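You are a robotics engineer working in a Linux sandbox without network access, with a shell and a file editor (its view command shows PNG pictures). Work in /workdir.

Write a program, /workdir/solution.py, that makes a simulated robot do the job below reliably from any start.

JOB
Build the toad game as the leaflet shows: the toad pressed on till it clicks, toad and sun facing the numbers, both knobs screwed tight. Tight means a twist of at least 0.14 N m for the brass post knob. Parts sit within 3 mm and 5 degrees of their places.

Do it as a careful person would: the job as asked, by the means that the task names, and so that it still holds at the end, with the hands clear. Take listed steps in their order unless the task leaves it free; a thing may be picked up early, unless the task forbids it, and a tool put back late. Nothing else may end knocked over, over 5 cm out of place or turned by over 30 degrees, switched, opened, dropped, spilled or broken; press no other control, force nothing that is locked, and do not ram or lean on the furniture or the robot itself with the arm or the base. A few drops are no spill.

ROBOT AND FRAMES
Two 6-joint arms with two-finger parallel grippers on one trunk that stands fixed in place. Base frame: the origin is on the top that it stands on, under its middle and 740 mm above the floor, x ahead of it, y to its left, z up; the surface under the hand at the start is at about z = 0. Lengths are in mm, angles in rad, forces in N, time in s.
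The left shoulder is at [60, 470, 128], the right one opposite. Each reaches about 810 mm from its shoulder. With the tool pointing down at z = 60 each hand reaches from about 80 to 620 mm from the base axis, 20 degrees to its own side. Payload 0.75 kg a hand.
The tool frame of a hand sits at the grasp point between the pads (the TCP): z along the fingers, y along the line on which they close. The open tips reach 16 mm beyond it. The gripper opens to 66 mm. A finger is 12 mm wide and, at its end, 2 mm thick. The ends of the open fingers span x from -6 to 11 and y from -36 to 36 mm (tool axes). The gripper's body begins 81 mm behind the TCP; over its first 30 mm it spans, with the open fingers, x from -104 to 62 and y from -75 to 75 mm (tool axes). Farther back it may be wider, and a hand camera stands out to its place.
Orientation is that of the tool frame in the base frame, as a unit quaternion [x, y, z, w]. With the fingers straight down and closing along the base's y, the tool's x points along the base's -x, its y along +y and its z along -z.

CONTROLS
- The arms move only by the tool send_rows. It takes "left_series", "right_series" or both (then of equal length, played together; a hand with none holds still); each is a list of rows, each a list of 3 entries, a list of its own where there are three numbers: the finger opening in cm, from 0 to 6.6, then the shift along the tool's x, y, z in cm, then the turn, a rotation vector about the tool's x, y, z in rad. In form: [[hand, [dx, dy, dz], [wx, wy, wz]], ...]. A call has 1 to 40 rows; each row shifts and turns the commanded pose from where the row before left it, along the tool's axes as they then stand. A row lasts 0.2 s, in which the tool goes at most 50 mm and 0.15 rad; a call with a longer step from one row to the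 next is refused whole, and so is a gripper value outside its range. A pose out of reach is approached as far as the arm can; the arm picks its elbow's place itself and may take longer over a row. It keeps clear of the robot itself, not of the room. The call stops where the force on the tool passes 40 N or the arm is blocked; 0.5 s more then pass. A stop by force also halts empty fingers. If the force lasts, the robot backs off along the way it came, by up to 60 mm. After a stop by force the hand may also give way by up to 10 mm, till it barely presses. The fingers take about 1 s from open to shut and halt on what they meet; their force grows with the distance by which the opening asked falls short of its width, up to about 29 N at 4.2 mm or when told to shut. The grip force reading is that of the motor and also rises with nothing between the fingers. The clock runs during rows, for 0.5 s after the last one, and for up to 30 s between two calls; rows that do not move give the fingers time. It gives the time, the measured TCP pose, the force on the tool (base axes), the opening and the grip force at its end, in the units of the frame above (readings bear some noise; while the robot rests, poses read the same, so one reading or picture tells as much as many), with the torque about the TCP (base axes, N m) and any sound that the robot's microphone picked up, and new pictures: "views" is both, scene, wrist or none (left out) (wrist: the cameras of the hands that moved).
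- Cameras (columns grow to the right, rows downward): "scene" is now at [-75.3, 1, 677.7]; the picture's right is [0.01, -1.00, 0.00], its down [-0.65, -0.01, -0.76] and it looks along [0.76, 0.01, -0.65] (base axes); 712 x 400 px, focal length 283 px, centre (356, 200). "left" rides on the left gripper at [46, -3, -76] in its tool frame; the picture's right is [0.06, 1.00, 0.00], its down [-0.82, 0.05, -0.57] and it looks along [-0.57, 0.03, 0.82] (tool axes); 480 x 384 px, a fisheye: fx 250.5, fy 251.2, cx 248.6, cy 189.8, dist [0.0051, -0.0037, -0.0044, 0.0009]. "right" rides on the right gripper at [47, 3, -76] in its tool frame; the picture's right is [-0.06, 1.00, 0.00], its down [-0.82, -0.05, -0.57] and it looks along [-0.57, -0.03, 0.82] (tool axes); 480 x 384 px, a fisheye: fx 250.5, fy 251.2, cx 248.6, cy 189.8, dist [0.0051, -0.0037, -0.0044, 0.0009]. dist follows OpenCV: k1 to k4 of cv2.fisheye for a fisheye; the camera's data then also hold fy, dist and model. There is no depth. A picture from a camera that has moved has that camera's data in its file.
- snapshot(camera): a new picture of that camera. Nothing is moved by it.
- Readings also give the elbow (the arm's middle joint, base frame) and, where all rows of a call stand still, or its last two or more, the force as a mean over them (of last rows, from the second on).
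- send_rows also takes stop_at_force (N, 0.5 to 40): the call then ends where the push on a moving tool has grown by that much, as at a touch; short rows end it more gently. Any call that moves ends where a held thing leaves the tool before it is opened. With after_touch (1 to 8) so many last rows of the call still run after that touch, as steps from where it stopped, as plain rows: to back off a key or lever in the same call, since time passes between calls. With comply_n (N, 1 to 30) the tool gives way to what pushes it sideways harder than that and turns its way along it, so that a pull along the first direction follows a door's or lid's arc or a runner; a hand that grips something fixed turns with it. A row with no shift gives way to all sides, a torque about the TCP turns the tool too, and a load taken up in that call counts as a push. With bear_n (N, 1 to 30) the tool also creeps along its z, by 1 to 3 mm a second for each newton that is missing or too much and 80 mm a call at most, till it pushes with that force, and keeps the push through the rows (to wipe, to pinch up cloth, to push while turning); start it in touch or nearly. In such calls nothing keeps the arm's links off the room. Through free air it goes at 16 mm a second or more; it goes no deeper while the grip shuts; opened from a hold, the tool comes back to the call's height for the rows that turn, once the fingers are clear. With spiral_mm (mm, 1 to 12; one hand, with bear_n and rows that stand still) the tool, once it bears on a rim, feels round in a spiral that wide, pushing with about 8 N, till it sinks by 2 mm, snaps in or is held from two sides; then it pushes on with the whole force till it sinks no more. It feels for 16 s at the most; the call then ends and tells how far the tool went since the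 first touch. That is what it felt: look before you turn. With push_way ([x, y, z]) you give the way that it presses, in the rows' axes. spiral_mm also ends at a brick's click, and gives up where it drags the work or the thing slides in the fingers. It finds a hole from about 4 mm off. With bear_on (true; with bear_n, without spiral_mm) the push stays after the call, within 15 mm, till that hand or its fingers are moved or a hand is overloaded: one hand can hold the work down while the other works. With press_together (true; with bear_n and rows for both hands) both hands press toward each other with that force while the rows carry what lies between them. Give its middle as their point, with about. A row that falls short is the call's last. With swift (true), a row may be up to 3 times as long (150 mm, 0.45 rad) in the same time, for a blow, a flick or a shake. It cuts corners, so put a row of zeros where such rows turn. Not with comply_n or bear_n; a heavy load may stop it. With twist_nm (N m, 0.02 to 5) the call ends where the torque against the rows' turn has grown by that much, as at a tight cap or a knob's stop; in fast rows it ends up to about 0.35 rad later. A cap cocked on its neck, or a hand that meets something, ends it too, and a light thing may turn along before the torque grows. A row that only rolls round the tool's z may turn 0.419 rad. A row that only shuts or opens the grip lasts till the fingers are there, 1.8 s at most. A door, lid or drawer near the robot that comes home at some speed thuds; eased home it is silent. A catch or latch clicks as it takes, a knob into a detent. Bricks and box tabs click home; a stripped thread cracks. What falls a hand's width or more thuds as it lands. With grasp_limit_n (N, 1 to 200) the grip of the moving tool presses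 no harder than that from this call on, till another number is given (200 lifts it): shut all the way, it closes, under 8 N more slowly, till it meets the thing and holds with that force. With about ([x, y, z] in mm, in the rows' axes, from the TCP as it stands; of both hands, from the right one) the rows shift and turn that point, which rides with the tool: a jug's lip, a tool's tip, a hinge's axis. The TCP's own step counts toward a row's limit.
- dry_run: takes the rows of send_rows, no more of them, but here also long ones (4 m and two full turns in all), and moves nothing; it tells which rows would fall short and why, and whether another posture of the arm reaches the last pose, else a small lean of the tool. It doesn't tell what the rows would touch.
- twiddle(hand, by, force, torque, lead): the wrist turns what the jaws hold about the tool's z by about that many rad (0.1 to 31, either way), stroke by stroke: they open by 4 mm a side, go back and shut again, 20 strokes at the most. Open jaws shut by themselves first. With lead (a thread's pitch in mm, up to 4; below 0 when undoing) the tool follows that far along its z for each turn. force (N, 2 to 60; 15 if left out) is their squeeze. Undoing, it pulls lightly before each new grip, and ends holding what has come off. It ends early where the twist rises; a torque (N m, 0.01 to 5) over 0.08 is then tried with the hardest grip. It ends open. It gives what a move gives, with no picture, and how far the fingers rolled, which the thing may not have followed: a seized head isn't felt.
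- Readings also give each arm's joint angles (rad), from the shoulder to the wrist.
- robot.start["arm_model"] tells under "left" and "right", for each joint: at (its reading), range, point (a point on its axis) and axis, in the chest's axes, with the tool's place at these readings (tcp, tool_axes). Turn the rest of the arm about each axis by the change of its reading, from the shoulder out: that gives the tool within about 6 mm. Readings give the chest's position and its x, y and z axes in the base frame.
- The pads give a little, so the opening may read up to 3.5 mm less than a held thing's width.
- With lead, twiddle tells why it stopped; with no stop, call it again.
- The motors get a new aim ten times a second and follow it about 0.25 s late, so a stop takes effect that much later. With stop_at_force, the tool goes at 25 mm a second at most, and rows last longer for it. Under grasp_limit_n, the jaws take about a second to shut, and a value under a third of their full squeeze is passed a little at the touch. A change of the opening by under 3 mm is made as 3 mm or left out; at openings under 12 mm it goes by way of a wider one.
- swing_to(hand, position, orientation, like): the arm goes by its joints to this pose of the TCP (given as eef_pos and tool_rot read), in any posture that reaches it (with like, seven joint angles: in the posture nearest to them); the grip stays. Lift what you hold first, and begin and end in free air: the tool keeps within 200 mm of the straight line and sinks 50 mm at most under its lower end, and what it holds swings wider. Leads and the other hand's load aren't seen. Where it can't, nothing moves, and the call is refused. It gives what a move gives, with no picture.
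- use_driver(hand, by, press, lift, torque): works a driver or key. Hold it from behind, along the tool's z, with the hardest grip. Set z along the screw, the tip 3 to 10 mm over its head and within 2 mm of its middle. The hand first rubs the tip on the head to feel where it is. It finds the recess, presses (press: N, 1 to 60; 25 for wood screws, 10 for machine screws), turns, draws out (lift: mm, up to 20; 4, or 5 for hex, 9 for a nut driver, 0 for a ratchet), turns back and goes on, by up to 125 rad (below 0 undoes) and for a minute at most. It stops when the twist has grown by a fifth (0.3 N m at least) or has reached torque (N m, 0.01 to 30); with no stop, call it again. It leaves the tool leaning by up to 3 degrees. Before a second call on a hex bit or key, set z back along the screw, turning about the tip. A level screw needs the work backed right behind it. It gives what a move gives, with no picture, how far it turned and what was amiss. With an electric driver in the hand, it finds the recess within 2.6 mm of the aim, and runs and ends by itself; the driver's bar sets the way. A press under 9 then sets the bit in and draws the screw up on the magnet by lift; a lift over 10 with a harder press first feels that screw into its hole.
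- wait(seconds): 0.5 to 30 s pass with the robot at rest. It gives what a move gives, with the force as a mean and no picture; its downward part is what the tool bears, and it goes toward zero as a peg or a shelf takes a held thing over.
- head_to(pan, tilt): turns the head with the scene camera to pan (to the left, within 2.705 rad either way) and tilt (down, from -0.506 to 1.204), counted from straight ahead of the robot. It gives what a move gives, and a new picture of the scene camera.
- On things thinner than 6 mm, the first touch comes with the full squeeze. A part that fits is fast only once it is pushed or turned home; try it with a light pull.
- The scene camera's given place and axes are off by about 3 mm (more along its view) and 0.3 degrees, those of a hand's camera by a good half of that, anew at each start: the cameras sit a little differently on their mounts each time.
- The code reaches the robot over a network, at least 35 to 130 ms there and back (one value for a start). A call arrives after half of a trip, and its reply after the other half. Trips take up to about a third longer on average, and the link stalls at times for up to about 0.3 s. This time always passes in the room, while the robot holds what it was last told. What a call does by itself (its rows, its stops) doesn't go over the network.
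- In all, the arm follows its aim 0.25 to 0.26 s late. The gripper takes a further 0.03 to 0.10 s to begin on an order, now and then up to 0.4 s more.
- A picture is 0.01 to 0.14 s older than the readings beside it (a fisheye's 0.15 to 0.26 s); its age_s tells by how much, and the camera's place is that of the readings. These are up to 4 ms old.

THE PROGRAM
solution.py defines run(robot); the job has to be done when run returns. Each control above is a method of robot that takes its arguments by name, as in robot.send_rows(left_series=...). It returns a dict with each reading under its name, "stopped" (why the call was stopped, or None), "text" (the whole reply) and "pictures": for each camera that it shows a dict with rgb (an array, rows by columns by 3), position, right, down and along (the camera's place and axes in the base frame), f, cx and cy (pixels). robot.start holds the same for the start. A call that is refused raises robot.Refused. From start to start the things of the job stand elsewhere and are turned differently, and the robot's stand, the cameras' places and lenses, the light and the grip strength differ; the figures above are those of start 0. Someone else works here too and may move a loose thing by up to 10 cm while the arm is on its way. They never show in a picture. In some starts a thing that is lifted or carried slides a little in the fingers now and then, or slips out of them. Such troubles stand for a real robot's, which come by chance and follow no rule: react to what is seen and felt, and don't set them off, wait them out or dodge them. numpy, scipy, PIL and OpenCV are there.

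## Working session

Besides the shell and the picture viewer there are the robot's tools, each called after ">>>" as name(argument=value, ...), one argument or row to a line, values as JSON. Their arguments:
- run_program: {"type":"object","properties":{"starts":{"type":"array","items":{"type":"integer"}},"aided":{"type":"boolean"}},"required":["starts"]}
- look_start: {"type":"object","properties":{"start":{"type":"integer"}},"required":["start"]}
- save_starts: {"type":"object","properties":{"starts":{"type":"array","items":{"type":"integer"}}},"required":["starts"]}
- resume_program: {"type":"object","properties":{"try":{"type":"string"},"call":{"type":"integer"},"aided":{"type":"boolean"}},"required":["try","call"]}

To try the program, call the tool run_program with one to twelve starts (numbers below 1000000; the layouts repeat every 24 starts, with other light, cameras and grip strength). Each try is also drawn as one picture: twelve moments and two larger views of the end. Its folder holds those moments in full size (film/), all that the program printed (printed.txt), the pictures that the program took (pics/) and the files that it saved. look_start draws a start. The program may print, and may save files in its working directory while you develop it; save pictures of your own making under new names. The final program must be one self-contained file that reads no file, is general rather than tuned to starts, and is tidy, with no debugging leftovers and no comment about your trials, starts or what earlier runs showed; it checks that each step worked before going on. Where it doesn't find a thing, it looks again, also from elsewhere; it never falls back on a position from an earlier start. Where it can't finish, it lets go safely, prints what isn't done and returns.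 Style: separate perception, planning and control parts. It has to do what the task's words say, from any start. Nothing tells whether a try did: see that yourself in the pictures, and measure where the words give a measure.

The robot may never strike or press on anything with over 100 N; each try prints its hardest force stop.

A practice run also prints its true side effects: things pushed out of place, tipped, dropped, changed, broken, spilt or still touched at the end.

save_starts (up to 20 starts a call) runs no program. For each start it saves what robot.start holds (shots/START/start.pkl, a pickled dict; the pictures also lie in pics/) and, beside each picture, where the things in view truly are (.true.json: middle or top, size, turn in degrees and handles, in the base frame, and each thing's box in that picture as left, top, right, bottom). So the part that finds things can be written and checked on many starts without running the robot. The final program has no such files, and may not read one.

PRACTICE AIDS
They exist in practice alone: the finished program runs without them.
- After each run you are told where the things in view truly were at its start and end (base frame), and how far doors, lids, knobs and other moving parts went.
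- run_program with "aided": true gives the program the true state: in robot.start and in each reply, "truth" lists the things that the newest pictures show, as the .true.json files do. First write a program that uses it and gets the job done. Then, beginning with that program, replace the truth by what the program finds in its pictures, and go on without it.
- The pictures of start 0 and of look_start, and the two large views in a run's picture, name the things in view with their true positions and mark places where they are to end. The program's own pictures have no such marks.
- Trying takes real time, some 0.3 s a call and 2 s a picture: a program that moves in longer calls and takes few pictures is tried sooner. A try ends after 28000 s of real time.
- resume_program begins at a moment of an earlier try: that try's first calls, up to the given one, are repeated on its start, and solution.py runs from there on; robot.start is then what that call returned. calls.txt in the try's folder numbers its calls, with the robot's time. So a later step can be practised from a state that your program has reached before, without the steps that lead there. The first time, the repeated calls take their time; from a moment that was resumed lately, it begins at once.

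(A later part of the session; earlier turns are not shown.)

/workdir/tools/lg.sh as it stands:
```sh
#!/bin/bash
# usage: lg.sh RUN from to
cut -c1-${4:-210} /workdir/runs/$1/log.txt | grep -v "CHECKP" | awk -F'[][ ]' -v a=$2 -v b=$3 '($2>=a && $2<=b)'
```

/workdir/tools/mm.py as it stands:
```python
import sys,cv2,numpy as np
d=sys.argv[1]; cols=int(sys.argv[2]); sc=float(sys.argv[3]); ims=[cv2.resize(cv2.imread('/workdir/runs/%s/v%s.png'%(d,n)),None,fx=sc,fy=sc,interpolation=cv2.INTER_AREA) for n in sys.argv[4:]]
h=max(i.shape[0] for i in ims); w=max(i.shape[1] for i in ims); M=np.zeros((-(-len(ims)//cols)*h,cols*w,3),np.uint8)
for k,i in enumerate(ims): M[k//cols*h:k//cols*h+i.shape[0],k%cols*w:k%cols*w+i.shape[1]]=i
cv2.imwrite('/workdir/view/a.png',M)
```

```bash
cd /workdir; cat src/f_planner.py
```

```text
def edge_information(view, item):
    """What a view would tell of an item's pose: 6 x 6, for shifts and for turns times its radius."""
    index, extent = view.edges(item)
    shape = item.shape
    sight = shape.point[index] - apply(inv(item.T), view.T[:3, 3])
    across = unit(np.cross(shape.direction[index], sight))
    rows = np.c_[across, np.cross(shape.point[index] - shape.centre, across) / shape.radius]
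    rows *= view.picture.focal[0] / np.linalg.norm(sight, axis=1)[:, None]
    return rows.T @ (rows * extent[:, None]) / 10


POST_OPENING, POST_RISE, BACK_OFF, LIFT = 44.0, 55.0, 50.0, 25.0
# How far a hand that holds a thing otherwise than planned may seem to reach into what it sets it on.
GRAZE = 2.5


def glide(A, B, swing=None, spacing=12.0):
    """Upright poses from A to B; the yaw changes by `swing`, or else the short way."""
    swing = wrap(yaw_of(B) - yaw_of(A)) if swing is None else swing
    count = math.ceil(max(norm(B[:2, 3] - A[:2, 3]), 170 * abs(swing)) / spacing) + 1
    poses = turn(EZ, yaw_of(A) + np.linspace(0, swing, count))
    poses[:, :2, 3] = np.linspace(A[:2, 3], B[:2, 3], count)
    return poses


def leading(flags):
    """How many of the flags along the last axis are true before the first false one."""
    return np.cumprod(flags, axis=-1).sum(-1)


class Planner:
    """Chooses postures, paths and grasps for the arms among the things of the scene."""
    GAZE, PULL_COST = 17 * DEG, 3.0

    def __init__(self, scene, arms):
        self.scene, self.arms, self.random = scene, arms, np.random.default_rng(0)

    def other(self, arm):
        return self.arms[arm is self.arms[0]]

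    def obstacles(self, arm=None, without=(), later=()):
        """The trunk and what stands on the table; with an arm, also the other arm and its load, now and in later postures."""
        placed = [(TRUNK_SHAPE, np.eye(4))] + [(thing.shape, thing.T) for thing in self.scene.things if not thing.held and thing not in without]
        if arm is None:
            return Obstacles(placed)
        other = self.other(arm)
        figure = other.figure(without)
        return Obstacles(placed, np.vstack([np.c_[figure.centres(q), figure.radii] for q in (other.posture, *later)]))

    def path(self, arm, goal):
        figure, obstacles = arm.figure(), self.obstacles(arm)
        return plan_path(figure, obstacles, arm.posture, goal) if obstacles.clearance(figure, goal)[0] > -2 else None

    def elbow_room(self, arm, poses):
        """The least free space between the arms when one has its tool at some poses."""
        other, postures = self.other(arm), np.array([arm.posture_for(T) for T in poses])
        mine, theirs = arm.figure(), other.figure()
        return min(np.min(cdist(centres, theirs.centres(other.posture)) - theirs.radii - mine.radii[:, None]) for centres in mine.centres(postures))

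    def rise(self, arm):
        """By how much a hand has to go straight up for what it holds to be clear."""
        heights, obstacles = span(LIFT, 85, 5), self.obstacles()
        load = apply(arm.load.T, shape_balls(arm.load.shape)[:, :3])
        gaps = obstacles.gaps(load + heights[:, None, None] * EZ, 0.0).min(1)
        return heights[np.argmax(np.minimum(gaps, 7))]

    def roll_room(self, arm, thing, opening):
        """How far a hand that is round a thing can turn back, and on, about its own axis."""
        angles = arm.linkage.signs[5] * np.outer((-1, 1), span(0.1, 5.6, 0.1)).ravel()
        postures = arm.posture_for(moved(arm.T, 12 * EZ)) + np.outer(angles, np.eye(6)[5])
        free = self.obstacles(arm, [thing]).clearance(Figure(arm.linkage, opening), postures) > 6
        return 0.1 * np.maximum(leading((free & (np.sign(angles) * postures[:, 5] < 2.65)).reshape(2, -1)), 1)

    def has_room(self, arm, T):
        """Whether an arm gets to a pose without touching anything but with its load."""
        posture = arm.posture_for(T)
        within = np.all((posture > JOINT_LOW - 0.05) & (posture < JOINT_HIGH + 0.05))
        return within and self.obstacles().clearance(Figure(arm.linkage, arm.opening), arm.linkage.joints(T, limited=False))[0] > -2 * GRAZE

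    def gazes(self, arm, target, distances, lowest_deg, later=()):
        """Postures, clear of everything, in which the hand's camera has a point in the open part of its picture."""
        cameras = combos(pose(position=target), turns(EZ, 24), turns(EY, 13, 90 + lowest_deg, 180), turns(EZ, 30),
                         slide(-EZ, distances), turn(EX, -self.GAZE))
        postures = arm.linkage.joints(cameras @ inv(arm.mount.T))
        postures = postures[np.isfinite(postures).all(1) & (np.abs(postures[:, 3]) < 1.5)]
        postures = postures[self.random.permutation(len(postures))[:500]]
        return postures[self.obstacles(arm, later=later).clearance(arm.figure(), postures) > 22]

    def viewpoint(self, arm, things, distances, lowest_deg, unlike=(), known=0.0, tries=30):
        """The posture from which the arm's camera tells most of some things, with a bonus for differing from others."""
        postures = self.gazes(arm, np.mean([thing.middle for thing in things], axis=0), distances, lowest_deg)
        if not len(postures):
            return None
        costs = joint_distance(postures, arm.posture) / 500
        if len(unlike):
            costs = -np.min([np.linalg.norm(postures - q, axis=1) for q in unlike], axis=0) * 3
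        order = np.argsort(costs[:4 * tries])[:tries]
        items = self.scene.things + self.other(arm).items()

        def gain(posture):
            view = View(arm.picture, [Link(arm.linkage.tool(posture)), arm.mount], items, arm.blind())
            return np.mean([np.linalg.slogdet(np.eye(6) + known + edge_information(view, thing))[1] for thing in things]) / 2

        return postures[max(order, key=lambda k: gain(postures[k]) - costs[k])]

    def watch_post(self, arm, thing, target, views, later=()):
        """The posture, on another side of a point than earlier views, from which the arm's camera adds most to them about a thing."""
        near = 85 + thing.shape.radius * 0.7
        choices = (self.gazes(arm, target, near + np.add(extra, (0, 30, 70)), 15, later) for extra in (0, 90, 180))
        postures = next((choice for choice in choices if len(choice) > 3), None)
        if postures is None:
            return None
        sides = unit(apply(arm.linkage.tool(postures), [arm.mount.T[:3, 3]])[:, 0] - target)
        likeness = np.max([sides @ unit(view.T[:3, 3] - target) for view in views], axis=0)
        postures = postures[likeness <= max(math.cos(30 * DEG), np.sort(likeness)[:8].max())]
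        postures = postures[np.argsort(joint_distance(postures[:150], arm.posture))[:50]]
        known = sum(edge_information(view, thing) for view in views)
        items = self.scene.things + self.other(arm).items()

        def gain(posture):
            view = View(arm.picture, [Link(arm.linkage.tool(posture)), arm.mount], items, arm.blind())
            blur = np.trace(np.linalg.inv(np.eye(6) + known + edge_information(view, thing)))
            return -math.log(blur) - joint_distance(posture, arm.posture) / 700

        return max(postures, key=gain)

    def outlook(self, arm, points):
        """The posture from which the arm's camera sees most of many points of the ground."""
        postures = self.gazes(arm, points.mean(0), (210, 260, 310), 50)[:24]
        items = self.scene.things + self.other(arm).items()

        def seen(posture):
            view = View(arm.picture, [Link(arm.linkage.tool(posture)), arm.mount], items, arm.blind())
            return np.mean(view.shows_well(points)) - joint_distance(posture, arm.posture) / 8000

        return max(postures, key=seen, default=None)

    def press_post(self, toad):
        """The arm, and the tool's pose on the toad, with which the fingertips best press on its back."""
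        tools = pinches(shift(z=44), (90, 270), (-30, -20, 20, 30)) @ shift(z=-7)
        tools, obstacles, options = tools[tools[:, 1, 2] < 0], self.obstacles(without=[toad]), []
        for arm in self.arms:
            postures = arm.linkage.joints(np.array([toad.T @ shift(z=height) @ tools for height in (0, 35)]))
            usable = np.isfinite(postures).all(axis=(0, 2)) & (obstacles.clearance(Figure(arm.linkage, 24), postures[0]) > 4)
            costs = strain(postures).max(0) + joint_distance(postures[0], arm.posture) / 200
            options += [(cost, arm, tool) for cost, tool in zip(costs[usable], tools[usable])]
        if not options:
            raise Trouble("no hand gets at the toad's back")
        return min(options, key=lambda option: option[0])[1:]

    def free_spot(self, arm):
        """A spot of the bare table, in easy reach and with room all round, on which an arm can set its load down."""
        shape, obstacles = arm.load.shape, self.obstacles(arm)
        laid = shape.laid(pose(arm.load.T[:3, :3])[None])[0]
        poses = combos(grid_poses((260, 560), (-500, 500), 25), turns(EZ, 40), flat(0, 0, yaw_of(laid)) if tilt_of(laid) < 10 * DEG else laid)
        postures = arm.linkage.joints(moved(poses, 12 * EZ) @ inv(arm.load.in_hand))
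        room = obstacles.gaps(apply(poses, shape_balls(shape)[:, :3]), 0.0, table=-np.inf).min(1)
        reach = np.linalg.norm(poses[:, :2, 3] - arm.linkage.shoulder[:2], axis=1)
        merits = room + 5 * np.minimum(obstacles.clearance(arm.figure(), postures), 11) - 3 * strain(postures) - np.abs(reach - 320) / 15
        merits += 3 * self.random.random(len(poses)) - joint_distance(postures, arm.posture) / 150
        return Spot(None, poses[np.argmax(np.nan_to_num(merits, nan=-np.inf))])

    def work_site(self):
        """Where the arms reach all of the cabinet: between the trays, its back to the robot, as near as there is room."""
        y = np.mean([tray.T[1, 3] for tray in self.scene.all("board tray", "deck tray")])
        poses = np.array([flat(x, y, math.pi / 2) for x in span(430, 470, 5)])
        return poses[np.argmax(np.r_[self.crowding(poses[:-1]) <= 12, True])]

    def crowding(self, poses):
        """For poses of the cabinet: how far it would push into the trays, and three times that for other things."""
        worst = np.zeros(len(poses))
        for thing in self.scene.things:
            if thing.kind != "cabinet" and thing.carrier is None:
                tray = thing.kind in FURNITURE
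                points = apply(thing.T, shape_balls(thing.shape)[:, :3] if thing.kind in SMALL else thing.shape.point[::3])
                points = points[(points[:, 2] < STUD_Z) & (np.abs(points[:, 1] - poses[0, 1, 3]) < 300)]
                if len(points):
                    inside = np.min(SHAPES["cabinet"].high[:2] - np.abs(apply(inv(poses), points)[..., :2]), axis=2).max(1)
                    worst += np.maximum(inside + 2, 0) if tray else 3 * np.maximum(inside + 8, 0)
        return worst

    def cabinet_tracks(self, goal):
        """Tracks along which the cabinet may slide to a goal: to a spot with room, round there, and on; by their cost."""
        start, options = self.scene.one("cabinet").T, []
        short = wrap(yaw_of(goal) - yaw_of(start))
        swings = (short, short - math.copysign(2 * math.pi, short))[:1 + (abs(short) > 140 * DEG)]
        for swing, spot in itertools.product(swings, [start, goal, *grid_poses((0, 120), (-45, 45), 15) @ goal]):
            first, last = (flat(*spot[:2, 3], yaw_of(T)) for T in (start, goal))
            track = np.vstack([glide(start, first), glide(first, last, swing)[1:], glide(last, goal)[1:]])
            options.append((self.crowding(track[::2]).max() + 0.25 * len(track) + 0.03 * spot[0, 3], track))
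        return sorted(options, key=lambda option: option[0])

    def post_grips(self, track):
        """Grips on two posts, one for each arm, with which the cabinet can go farthest along a track; and how far."""
        cabinet, choices = self.scene.one("cabinet"), []
        grips = pinches([shift(*post, POST_Z - 20) for post in POSTS], (0, 90, 180, 270), (0, 20, -20, 35, -35))
        carried = [thing for thing in self.scene.things if cabinet.link in thing.chain]
        others, own = self.obstacles(without=carried), Obstacles([(thing.shape, track[0] @ inv(cabinet.T) @ thing.T) for thing in carried])
        for arm in self.arms:
            figure, tools = Figure(arm.linkage, POST_OPENING), track[None] @ grips[:, None]
            postures, above = (arm.linkage.joints(moved(tools, height * EZ)) for height in (0, POST_RISE))
            steady = np.abs(np.diff(postures, axis=1, prepend=postures[:, :1])).max(2) < 0.35
            steady[:, 0] &= np.minimum(own.clearance(figure, postures[:, 0]), own.clearance(figure, above[:, 0])) > 3
            counts = leading(steady & np.isfinite(above).all(2))
            counts = [leading(others.clearance(figure, q[:count]) > 6) for q, count in zip(postures, counts)]
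            choices.append([(count, grip, figure.centres(q[:count]), figure.radii) for count, grip, q in zip(counts, grips, postures) if count > 1])
        best, most = (0, None), 0
        pairs = sorted(itertools.product(*choices), key=lambda pair: -min(pair[0][0], pair[1][0]))
        for (count_a, grip_a, balls_a, radii), (count_b, grip_b, balls_b, _) in pairs:
            lean = 0.5 * (grip_a[2, 2] + grip_b[2, 2] + 2) / (1 - math.cos(20 * DEG))
            if min(count_a, count_b) - lean > most and norm(grip_a[:2, 3] - grip_b[:2, 3]) > 100:
                count = leading([np.min(cdist(a, b) - radii - radii[:, None]) > 12 for a, b in zip(balls_a, balls_b)])
                if count - lean > most:
                    best, most = (count, (grip_a, grip_b)), count - lean
        return best

    def pulls_along(self, track):
        """The pulls, each a stretch and its grips, that take the cabinet along a track; None if it would get stuck."""
        count, grips = self.post_grips(track)
        if count == len(track):
            return [(track, grips)]
        later = self.pulls_along(track[count - 1:]) if count > 3 else None
        return later and [(track[:count], grips), *later]

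    def next_pull(self, goal):
        """The first pull on the cabinet's best way to a goal."""
        best, least = None, math.inf
        for cost, track in self.cabinet_tracks(goal):
            if cost + self.PULL_COST * (best is not None and len(best) - 1) > least:
                break
            pulls = self.pulls_along(track)
            if pulls and cost + self.PULL_COST * len(pulls) < least:
                best, least = pulls, cost + self.PULL_COST * len(pulls)
        if best is None:
            raise Trouble("there is no way to slide the cabinet to its place")
        return best[0]
```

```bash
cd /workdir; tools/lg.sh 057_start231 942 1160 230; ls runs/057_start231/v1[01][0-9][0-9].png | tr '\n' ' ' | sed 's/runs\/057_start231\///g'
```

```text
[942 1360 2224] watch x 0.5..0.5 y 0.9..1.2 z 0.1..0.4 | x 0.0..0.0 y 0.4..0.5 z 0.2..0.4 [0.92 0.97]
[942 1360 2225] sight side board True [0.92 0.97] (430.0 -69.6 66.3 | 0.3 -0.1 0.7) x 0.0..0.0 y 0.4..0.5 z 0.2..0.4
[942 1360 2225]   true cabinet [436.0, 55.0, 59.0] 91.0 0 [0.0, 117.0] believed (428.5 52.0 -0.0 | -0.0 -0.0 90.7) [428.  52.  58.]
[942 1360 2225]   true side board [434.0, 178.0, 93.0] -179.0 0 [66.0, 120.0] believed (427.0 173.7 66.0 | -0.0 0.0 -179.3) [427. 174.  93.]
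[942 1360 2225]   true side board [438.0, -66.0, 93.0] 1.0 0 [66.0, 120.0] believed (430.0 -70.0 66.0 | 0.0 -0.0 0.7) [430. -70.  93.]
[942 1360 2225] ===== build_in knob
[943 1360 2228] table [('cabinet', 0.95), ('deck tray', 0.96), ('leaflet', 0.8), ('board tray', 0.95)]
[943 1360 2241] ROUTE knob right rest 27.2 pad[ 2 -1 13] lean30 w25 (427.5 0.0 66.0 | 0.0 0.0 -105.0) None
[943 1360 2242] ROUTE knob right fit 2.7 pad[-3  2 12] lean0 w25 (330.2 -74.5 106.0 | -0.0 0.0 30.9) None
[943 1360 2242] ROUTE knob left fit 2.0 pad[ 2  3 12] lean0 w25 (326.4 174.7 106.0 | -0.0 -0.0 -29.1) None
[943 1360 2255] ROUTE knob left rest 28.2 pad[-1  2 13] lean20 w25 (427.5 0.0 66.0 | 0.0 0.0 105.0) None
[943 1360 2256] ROUTE knob left fit 2.0 pad[ 2  3 12] lean0 w25 (326.4 174.7 106.0 | -0.0 -0.0 -29.1) None
[947 1400 2284] sight knob True [0.79 0.92] (283.4 249.8 -0.0 | 0.0 -0.0 89.6) 
[950 1402 2287] sight knob True [0.82 0.92] (283.1 249.8 0.0 | -0.0 -0.0 89.7) 
[954 1407 2291] fingers 0 [25.6]
[957 1409 2295] sight knob True [0.86 0.94] (280.9 250.9 24.9 | 1.5 -0.4 89.7) 
[957 1409 2296] ROUTE knob left fit 0.6 pad[ 1  3 11] lean1 w26 (327.9 173.2 106.0 | -0.0 0.0 90.8) None
[960 1413 2303] sight knob True [0.8  0.94] (329.0 171.9 132.7 | -1.5 0.8 91.1) 
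[967 1426 2326] in hand (-1.05 -1.75 0.47 | -2.57 0.00 0.26)
[967 1426 2326] sight knob True [0.65 0.93] (329.4 173.0 132.5 | -3.1 -0.5 91.8) 
[967 1426 2326] observed 3 x -2.3..-2.2 y -2.0..-1.6 z 26.5..26.5 (0.79 0.07 -2.27 | -0.59 0.56 -0.76) [0.84 0.92]
[973 1434 2340] watch x 0.2..0.2 y 0.0..0.0 z 13.9..13.9 | x -0.0..0.3 y 0.3..0.7 z 10.8..10.8 [0.61 0.94]
[974 1434 2343] slow swing 1.8
[980 1440 2355] lowered (-0.37 0.56 -0.46 | -0.02 -0.26 -0.04) [ 6.  -5.4  1.7]
[984 1443 2364] watch x 0.3..0.3 y -0.7..-0.6 z 5.5..5.5 | x -0.1..-0.1 y -0.5..-0.5 z 6.8..6.8 [0.77 0.93]
[986 1445 2370] lowered (-0.48 0.09 -3.55 | 0.06 -0.32 -0.03) [-0.3  0.  13.5]
[986 1445 2370] INSERTED knob x -0.1..-0.0 y -0.5..-0.5 z 6.6..6.6
[998 1463 2395] fingers 0 [24.1]
[1003 1471 2411] stroke False 6.0 False
[1003 1471 2411]   true knob [592.0, -348.0, 14.0] 90.0 0 [5.0, 24.0] believed (580.6 -352.1 7.0 | 1.4 3.4 0.2) [ 581. -352.   16.]
[1003 1471 2411]   true knob [334.0, 178.0, 120.0] 115.0 0 [111.0, 130.0] believed (327.5 175.2 112.0 | 0.0 -0.0 90.8) [327. 175. 121.]
[1008 1477 2419] fingers 0 [24.7]
[1012 1484 2433] stroke False 5.4 False
[1012 1484 2433]   true knob [592.0, -348.0, 14.0] 90.0 0 [5.0, 24.0] believed (580.6 -352.1 7.0 | 1.4 3.4 0.2) [ 581. -352.   16.]
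[1012 1484 2433]   true knob [334.0, 178.0, 120.0] -158.0 0 [110.0, 129.0] believed (327.5 175.2 111.4 | 0.0 0.0 90.8) [328. 175. 121.]
[1018 1490 2441] fingers 0 [25.6]
[1022 1497 2456] stroke False 4.6 False
[1022 1497 2456]   true knob [592.0, -348.0, 14.0] 90.0 0 [5.0, 24.0] believed (580.6 -352.1 7.0 | 1.4 3.4 0.2) [ 581. -352.   16.]
[1022 1497 2456]   true knob [333.0, 179.0, 119.0] -67.0 0 [110.0, 128.0] believed (327.5 175.1 110.6 | -0.0 -0.0 90.8) [327. 175. 120.]
[1027 1504 2464] fingers 0 [24.8]
[1031 1511 2484] stroke False 3.6 False
[1031 1511 2484]   true knob [592.0, -348.0, 14.0] 90.0 0 [5.0, 24.0] believed (580.6 -352.1 7.0 | 1.4 3.4 0.2) [ 581. -352.   16.]
[1031 1511 2484]   true knob [333.0, 179.0, 118.0] 22.0 0 [109.0, 127.0] believed (327.0 175.8 109.6 | 0.0 0.0 90.8) [327. 176. 119.]
[1036 1517 2492] fingers 0 [25.6]
[1040 1528 2521] stroke False 3.0 False
[1040 1528 2521]   true knob [592.0, -348.0, 14.0] 90.0 0 [5.0, 24.0] believed (580.6 -352.1 7.0 | 1.4 3.4 0.2) [ 581. -352.   16.]
[1040 1528 2521]   true knob [333.0, 179.0, 117.0] 113.0 0 [108.0, 127.0] believed (327.1 176.0 109.0 | 0.0 0.0 90.8) [327. 176. 118.]
[1045 1535 2528] fingers 0 [24.8]
[1049 1546 2561] stroke False 2.0 False
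[1049 1546 2561]   true knob [592.0, -348.0, 14.0] 90.0 0 [5.0, 24.0] believed (580.6 -352.1 7.0 | 1.4 3.4 0.2) [ 581. -352.   16.]
[1049 1546 2561]   true knob [333.0, 179.0, 117.0] -157.0 0 [107.0, 126.0] believed (326.8 176.0 108.0 | 0.0 0.0 90.8) [327. 176. 117.]
[1054 1552 2567] fingers 0 [24.8]
[1058 1563 2594] stroke False 1.5 False
[1058 1563 2594]   true knob [592.0, -348.0, 14.0] 90.0 0 [5.0, 24.0] believed (580.6 -352.1 7.0 | 1.4 3.4 0.2) [ 581. -352.   16.]
[1058 1563 2594]   true knob [333.0, 179.0, 116.0] -66.0 0 [107.0, 125.0] believed (326.9 175.9 107.5 | 0.0 0.0 90.8) [327. 176. 117.]
[1064 1570 2601] fingers 0 [25.0]
[1066 1578 2620] REPLY send_rows stopped in row 23 (left hand): the torque grew by the amount asked; the commanded pose is now the measured one | ["left joints allow a turn about the tool's z of: [2.443, -3.491]", 'stopped in row 
[1070 1581 2628] tighten True 0.33
[1072 1583 2632] stroke True 0.7 False
[1072 1583 2632]   true knob [592.0, -348.0, 14.0] 90.0 0 [5.0, 24.0] believed (580.6 -352.1 7.0 | 1.4 3.4 0.2) [ 581. -352.   16.]
[1072 1583 2632]   true knob [333.0, 179.0, 115.0] 126.0 0 [106.0, 125.0] believed (326.9 175.8 106.7 | 0.0 0.0 90.8) [327. 176. 116.]
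[1078 1588 2637] settle miss left 2.5 [-2.4  0.3 -0.5] [-3.5  3.3 -1.2] q [0.84 0.16 1.7  0.01 1.28 0.31] dq [ 1. -3.  6.  6. -0. -1.] bias [-1. -3.  4.  1. -2. -0.]
[1079 1589 2639] fingers 0 [24.1]
[1081 1591 2644] REPLY send_rows stopped in row 3 (left hand): the torque grew by the amount asked; the commanded pose is now the measured one | ["left joints allow a turn about the tool's z of: [3.316, -2.618]", 'stopped in row 3
[1085 1594 2652] tighten True 0.33
[1087 1596 2657] stroke True 0.0 True
[1087 1596 2657]   true knob [592.0, -348.0, 14.0] 90.0 0 [5.0, 24.0] believed (580.6 -352.1 7.0 | 1.4 3.4 0.2) [ 581. -352.   16.]
[1087 1596 2657]   true knob [332.0, 178.0, 115.0] 126.0 0 [106.0, 125.0] believed (326.7 175.4 106.0 | 0.0 0.0 90.6) [327. 175. 115.]
[1090 1599 2660] ===== build_in knob
[1092 1600 2662] table [('cabinet', 0.95), ('deck tray', 0.96), ('leaflet', 0.8), ('board tray', 0.93)]
[1092 1600 2663] ROUTE knob right fit 2.8 pad[-3  2 12] lean0 w25 (330.1 -74.2 106.0 | -0.0 0.0 30.9) None
[1096 1606 2668] sight knob True [0.75 0.91] (582.9 -353.1 6.8 | -0.8 1.7 0.2) 
[1099 1609 2672] sight knob True [0.77 0.93] (583.2 -353.4 5.9 | -1.8 -0.8 0.7) 
[1104 1614 2676] fingers 0 [24.1]
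[1107 1617 2680] sight knob True [0.84 0.91] (584.2 -355.1 25.9 | -0.6 -0.5 0.7) 
[1107 1617 2680] ROUTE knob right fit 0.6 pad[-4  2 13] lean1 w24 (330.1 -74.2 106.0 | -0.0 0.0 75.9) None
[1111 1624 2694] sight knob True [0.81 0.89] (331.4 -76.4 133.5 | 0.4 0.7 76.0) 
[1118 1641 2724] in hand (0.09 0.23 -1.52 | 0.07 0.71 0.79)
[1118 1641 2725] sight knob True [0.69 0.88] (329.9 -76.2 133.9 | 0.7 1.0 77.3) 
[1118 1641 2725] observed 3 x -2.4..-2.2 y -2.0..-1.9 z 27.9..27.9 (-1.92 0.20 2.82 | -1.14 1.11 -0.58) [0.88 0.77]
[1127 1651 2741] watch x -0.5..-0.5 y -0.3..-0.2 z 16.2..16.2 | x 0.2..0.5 y -0.1..0.1 z 16.3..16.3 [0.64 0.9 ]
[1128 1651 2744] slow swing 1.9
[1132 1656 2751] lowered (-0.56 0.26 -0.36 | -0.27 0.08 -0.21) [5.9 8.3 0.8]
[1136 1658 2763] watch x 0.6..0.6 y 0.0..0.1 z 5.4..5.4 | x -0.0..0.1 y -0.3..-0.1 z 7.1..7.1 [0.79 0.9 ]
[1137 1658 2774] slow swing 3.8
[1140 1664 2780] lowered (-0.73 0.05 -4.18 | 0.30 -0.29 -0.05) [5.2 7.5 2.2]
[1140 1664 2780] INSERTED knob x 0.3..0.4 y -0.4..-0.3 z 7.2..7.2
[1143 1669 2788] REPLY send_rows None | ["right joints allow a turn about the tool's z of: [1.047, -4.887]", 'heard: thud']
[1147 1677 2796] PRINT Trouble: the knob is not on its stud.
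[1148 1677 2797] table [('cabinet', 0.94), ('deck tray', 0.94), ('leaflet', 0.79), ('board tray', 0.95)]
[1152 1682 2805] search knob True (326.8 168.9 112.1 | -0.6 1.5 90.7) [0.82 0.76]
[1155 1692 2819] search knob True (397.5 -110.3 11.9 | 129.1 80.4 -126.0) [0.69 0.7 ]
[1155 1692 2820] ROUTE knob left fit inf pad[-2  0  7] lean50 w25 (328.4 -73.2 106.0 | -0.0 -0.0 90.9) None
[1155 1692 2820] PRINT Trouble: there is no way to bring the knob to its place.
[1156 1692 2826] table [('cabinet', 0.95), ('deck tray', 0.96), ('leaflet', 0.81), ('board tray', 0.92)]
[1156 1692 2826] ROUTE knob left fit inf pad[-2  0  7] lean50 w25 (329.4 -74.0 106.0 | -0.0 0.0 91.1) None
[1156 1692 2826] PRINT Trouble: there is no way to bring the knob to its place.
[1157 1692 2828] table [('cabinet', 0.95), ('deck tray', 0.96), ('leaflet', 0.82), ('board tray', 0.92)]
[1157 1692 2829] ROUTE knob left fit inf pad[-2  0  7] lean50 w25 (329.8 -74.2 106.0 | -0.0 0.0 91.1) None
[1157 1692 2829] PRINT Trouble: there is no way to bring the knob to its place.
[1158 1692 2830] table [('cabinet', 0.95), ('deck tray', 0.96), ('leaflet', 0.82), ('board tray', 0.92)]
[1158 1692 2831] ROUTE knob left fit inf pad[-2  0  7] lean50 w25 (330.1 -74.3 106.0 | -0.0 0.0 91.1) None
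[1158 1692 2831] PRINT Trouble: there is no way to bring the knob to its place.
[1159 1692 2833] table [('cabinet', 0.95), ('deck tray', 0.96), ('leaflet', 0.82), ('board tray', 0.92)]
[1159 1692 2833] ROUTE knob left fit inf pad[-2  0  7] lean50 w25 (330.2 -74.4 106.0 | -0.0 0.0 91.1) None
[1159 1692 2833] PRINT Trouble: there is no way to bring the knob to its place.
[1159 1692 2833] PRINT Stopped there were too many troubles with one step
[1159 1692 2833] ===== clear_hands ()
v1006.png v1015.png v1025.png v1034.png v1043.png v1052.png v1061.png v1075.png v1092.png v1096.png v1099.png v1107.png v1111.png v1115.png v1118.png v1125.png v1127.png v1134.png v1136.png v1147.png v1148.png v1152.png v1155.png v1156.png v1157.png v1158.png v1159.png 
```

```bash
cd /workdir; sed -n '1136,1149p' runs/057_start231/calls.txt | cut -c1-400; python3 tools/mm.py 057_start231 3 1.0 1125 1127 1111 1134 1136 1147
```

```text
1136 1657.9 s snapshot
1137 1661.7 s swing_to
1138 1662.5 s swing_to
1139 1663.2 s swing_to
1140 1664.0 s swing_to
1141 1666.9 s send_rows
1142 1667.6 s send_rows
1143 1668.6 s send_rows
1144 1673.3 s send_rows
1145 1676.1 s send_rows
1146 1677.2 s wait
1147 1677.2 s snapshot
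1148 1677.6 s snapshot
1149 1679.5 s send_rows
```

View /workdir/view/a.png

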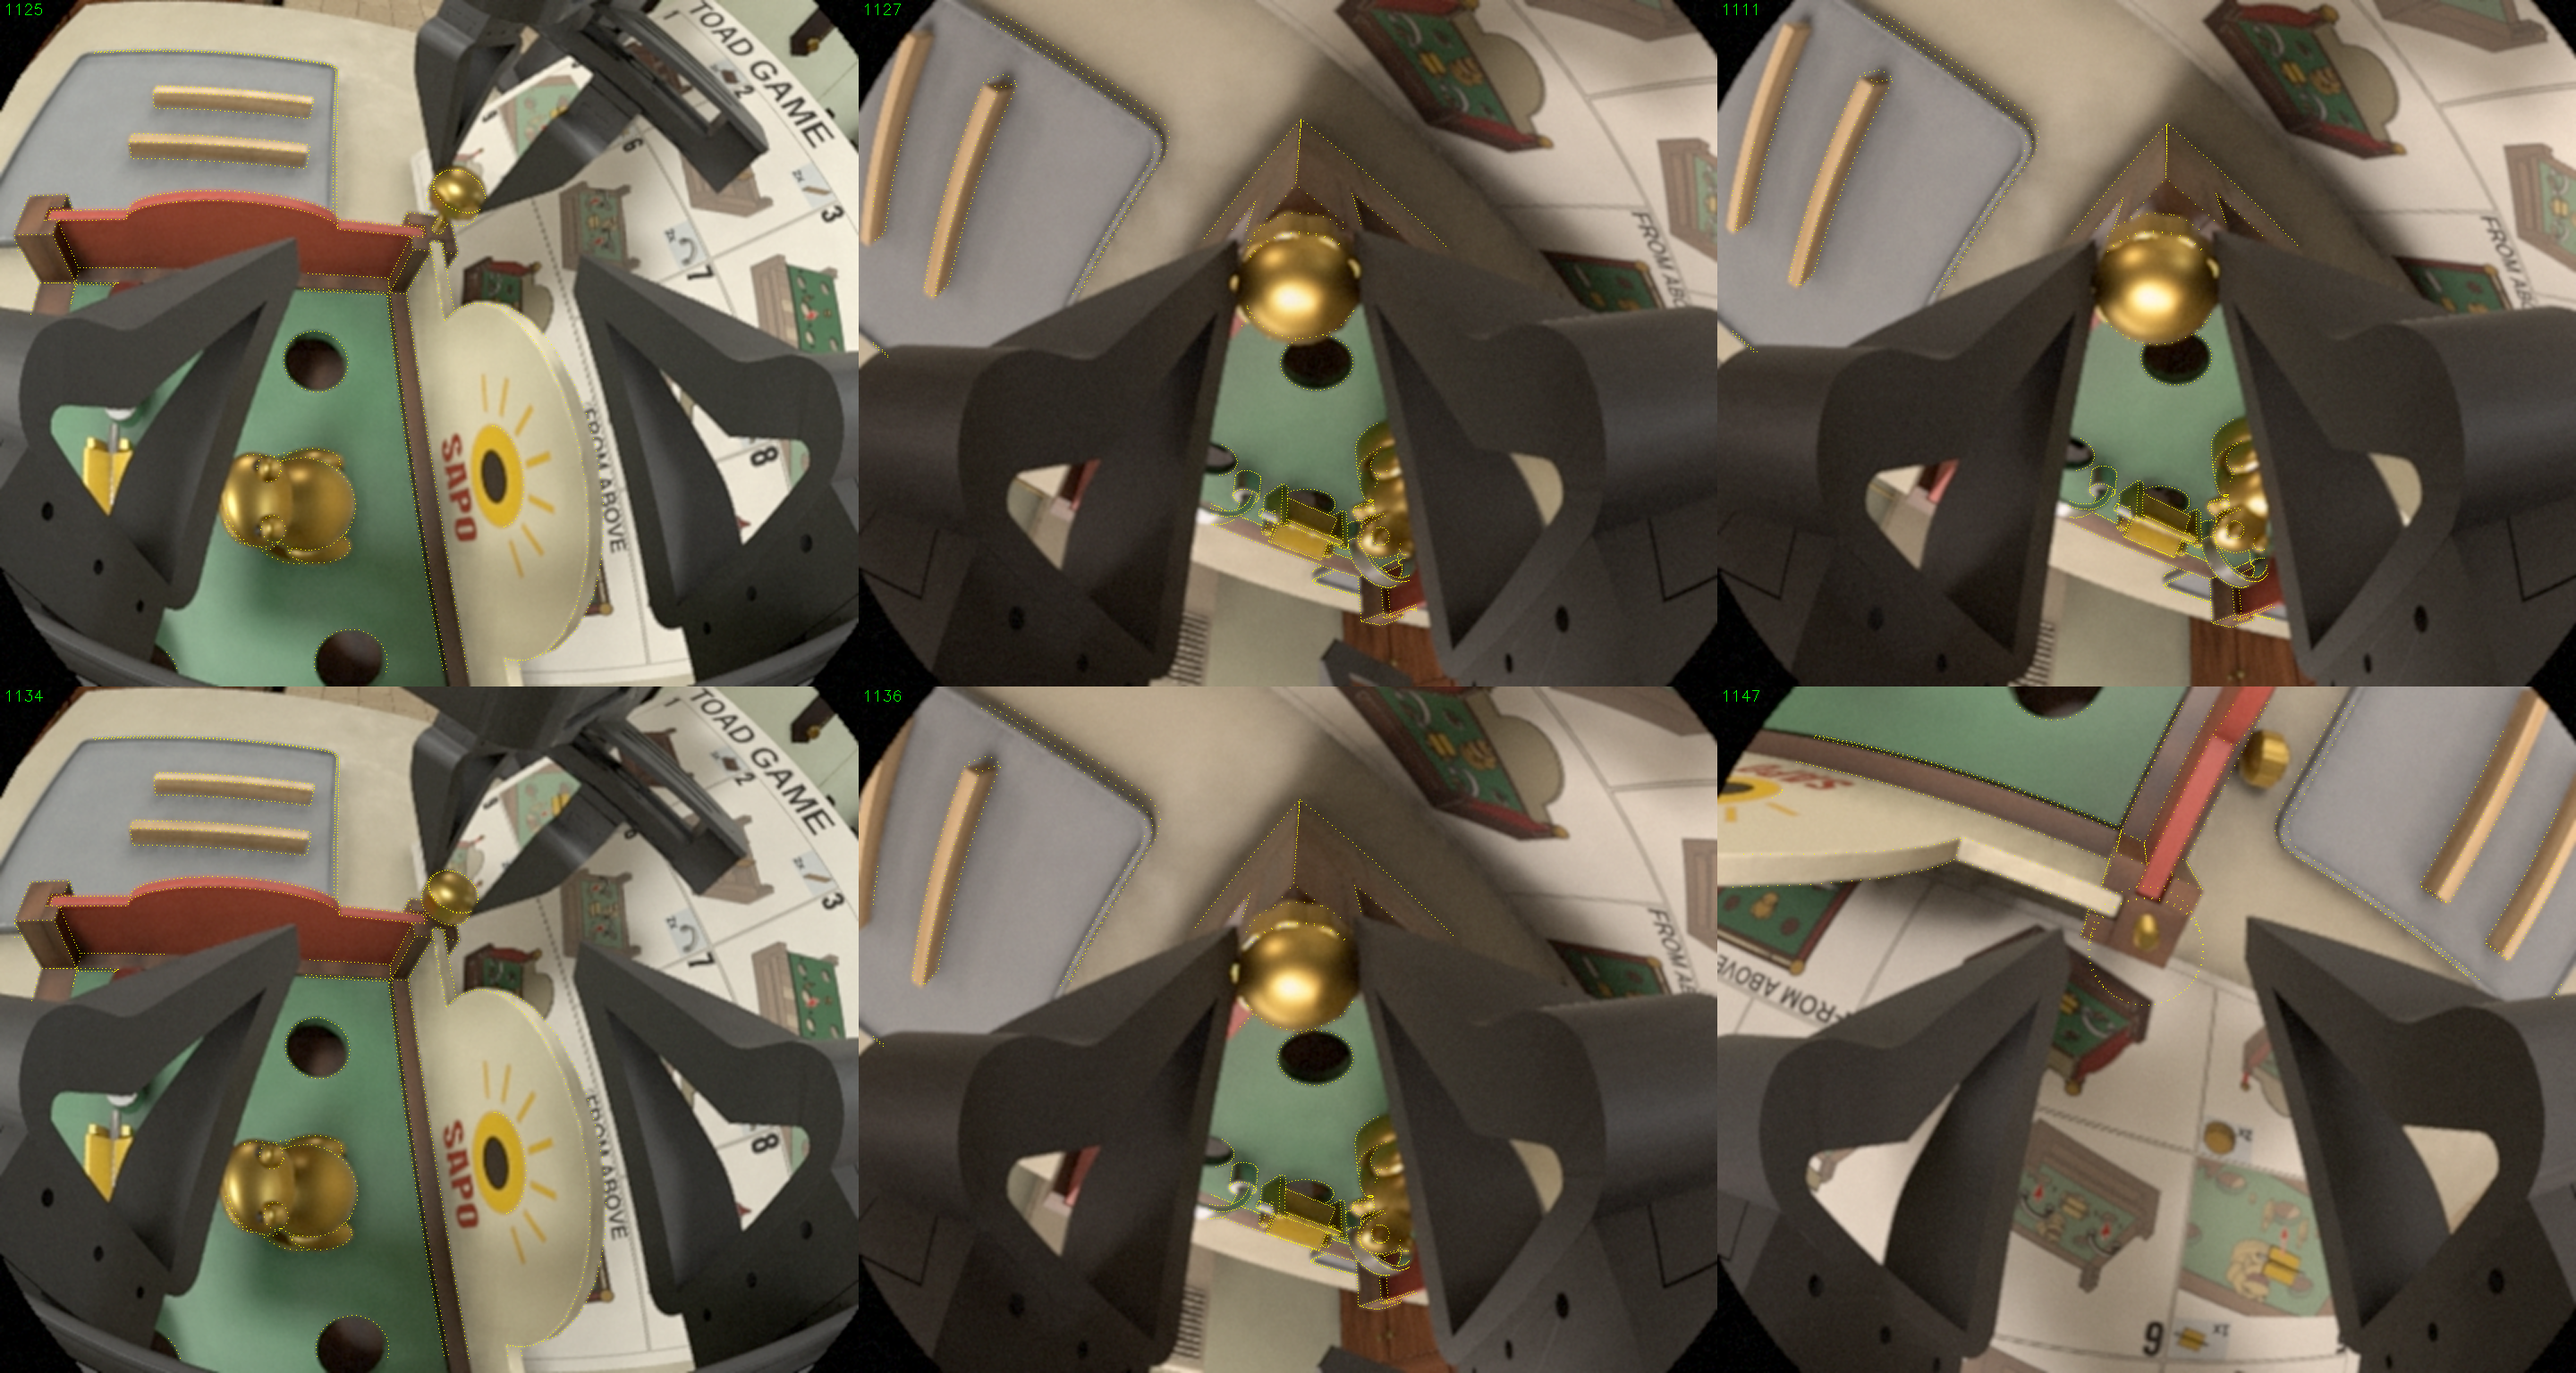

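```bash
cd /workdir; cat /tmp/z.py; python3 /tmp/z.py 057_start231 knob 90 6 1115 1118 1125 1134 1127 1136
```

```text
exec(open('/workdir/tools/mv.py').read())
run=sys.argv[1]; kind=sys.argv[2]; size=int(sys.argv[3]); s=int(sys.argv[4]); ims=[];lab=[]
for n in sys.argv[5:]:
    v=load('/workdir/runs/%s/v%03d'%(run,int(n)))
    th=[i for i in v.items if isinstance(i,Thing) and i.kind==kind]; th=[t for t in th if t.held] or th
    th=min(th,key=lambda t:norm(t.middle-v.T[:3,3]))
    its=[i for i in v.items if isinstance(i,Thing) and i.kind!='leaflet']
    ims+=[zoom(v,th,size,s,lines=False),zoom(v,th,size,s,items=its)]; lab+=[n,'%.0f mm'%norm(th.middle-v.T[:3,3])]
montage(ims,4,labels=lab)
```

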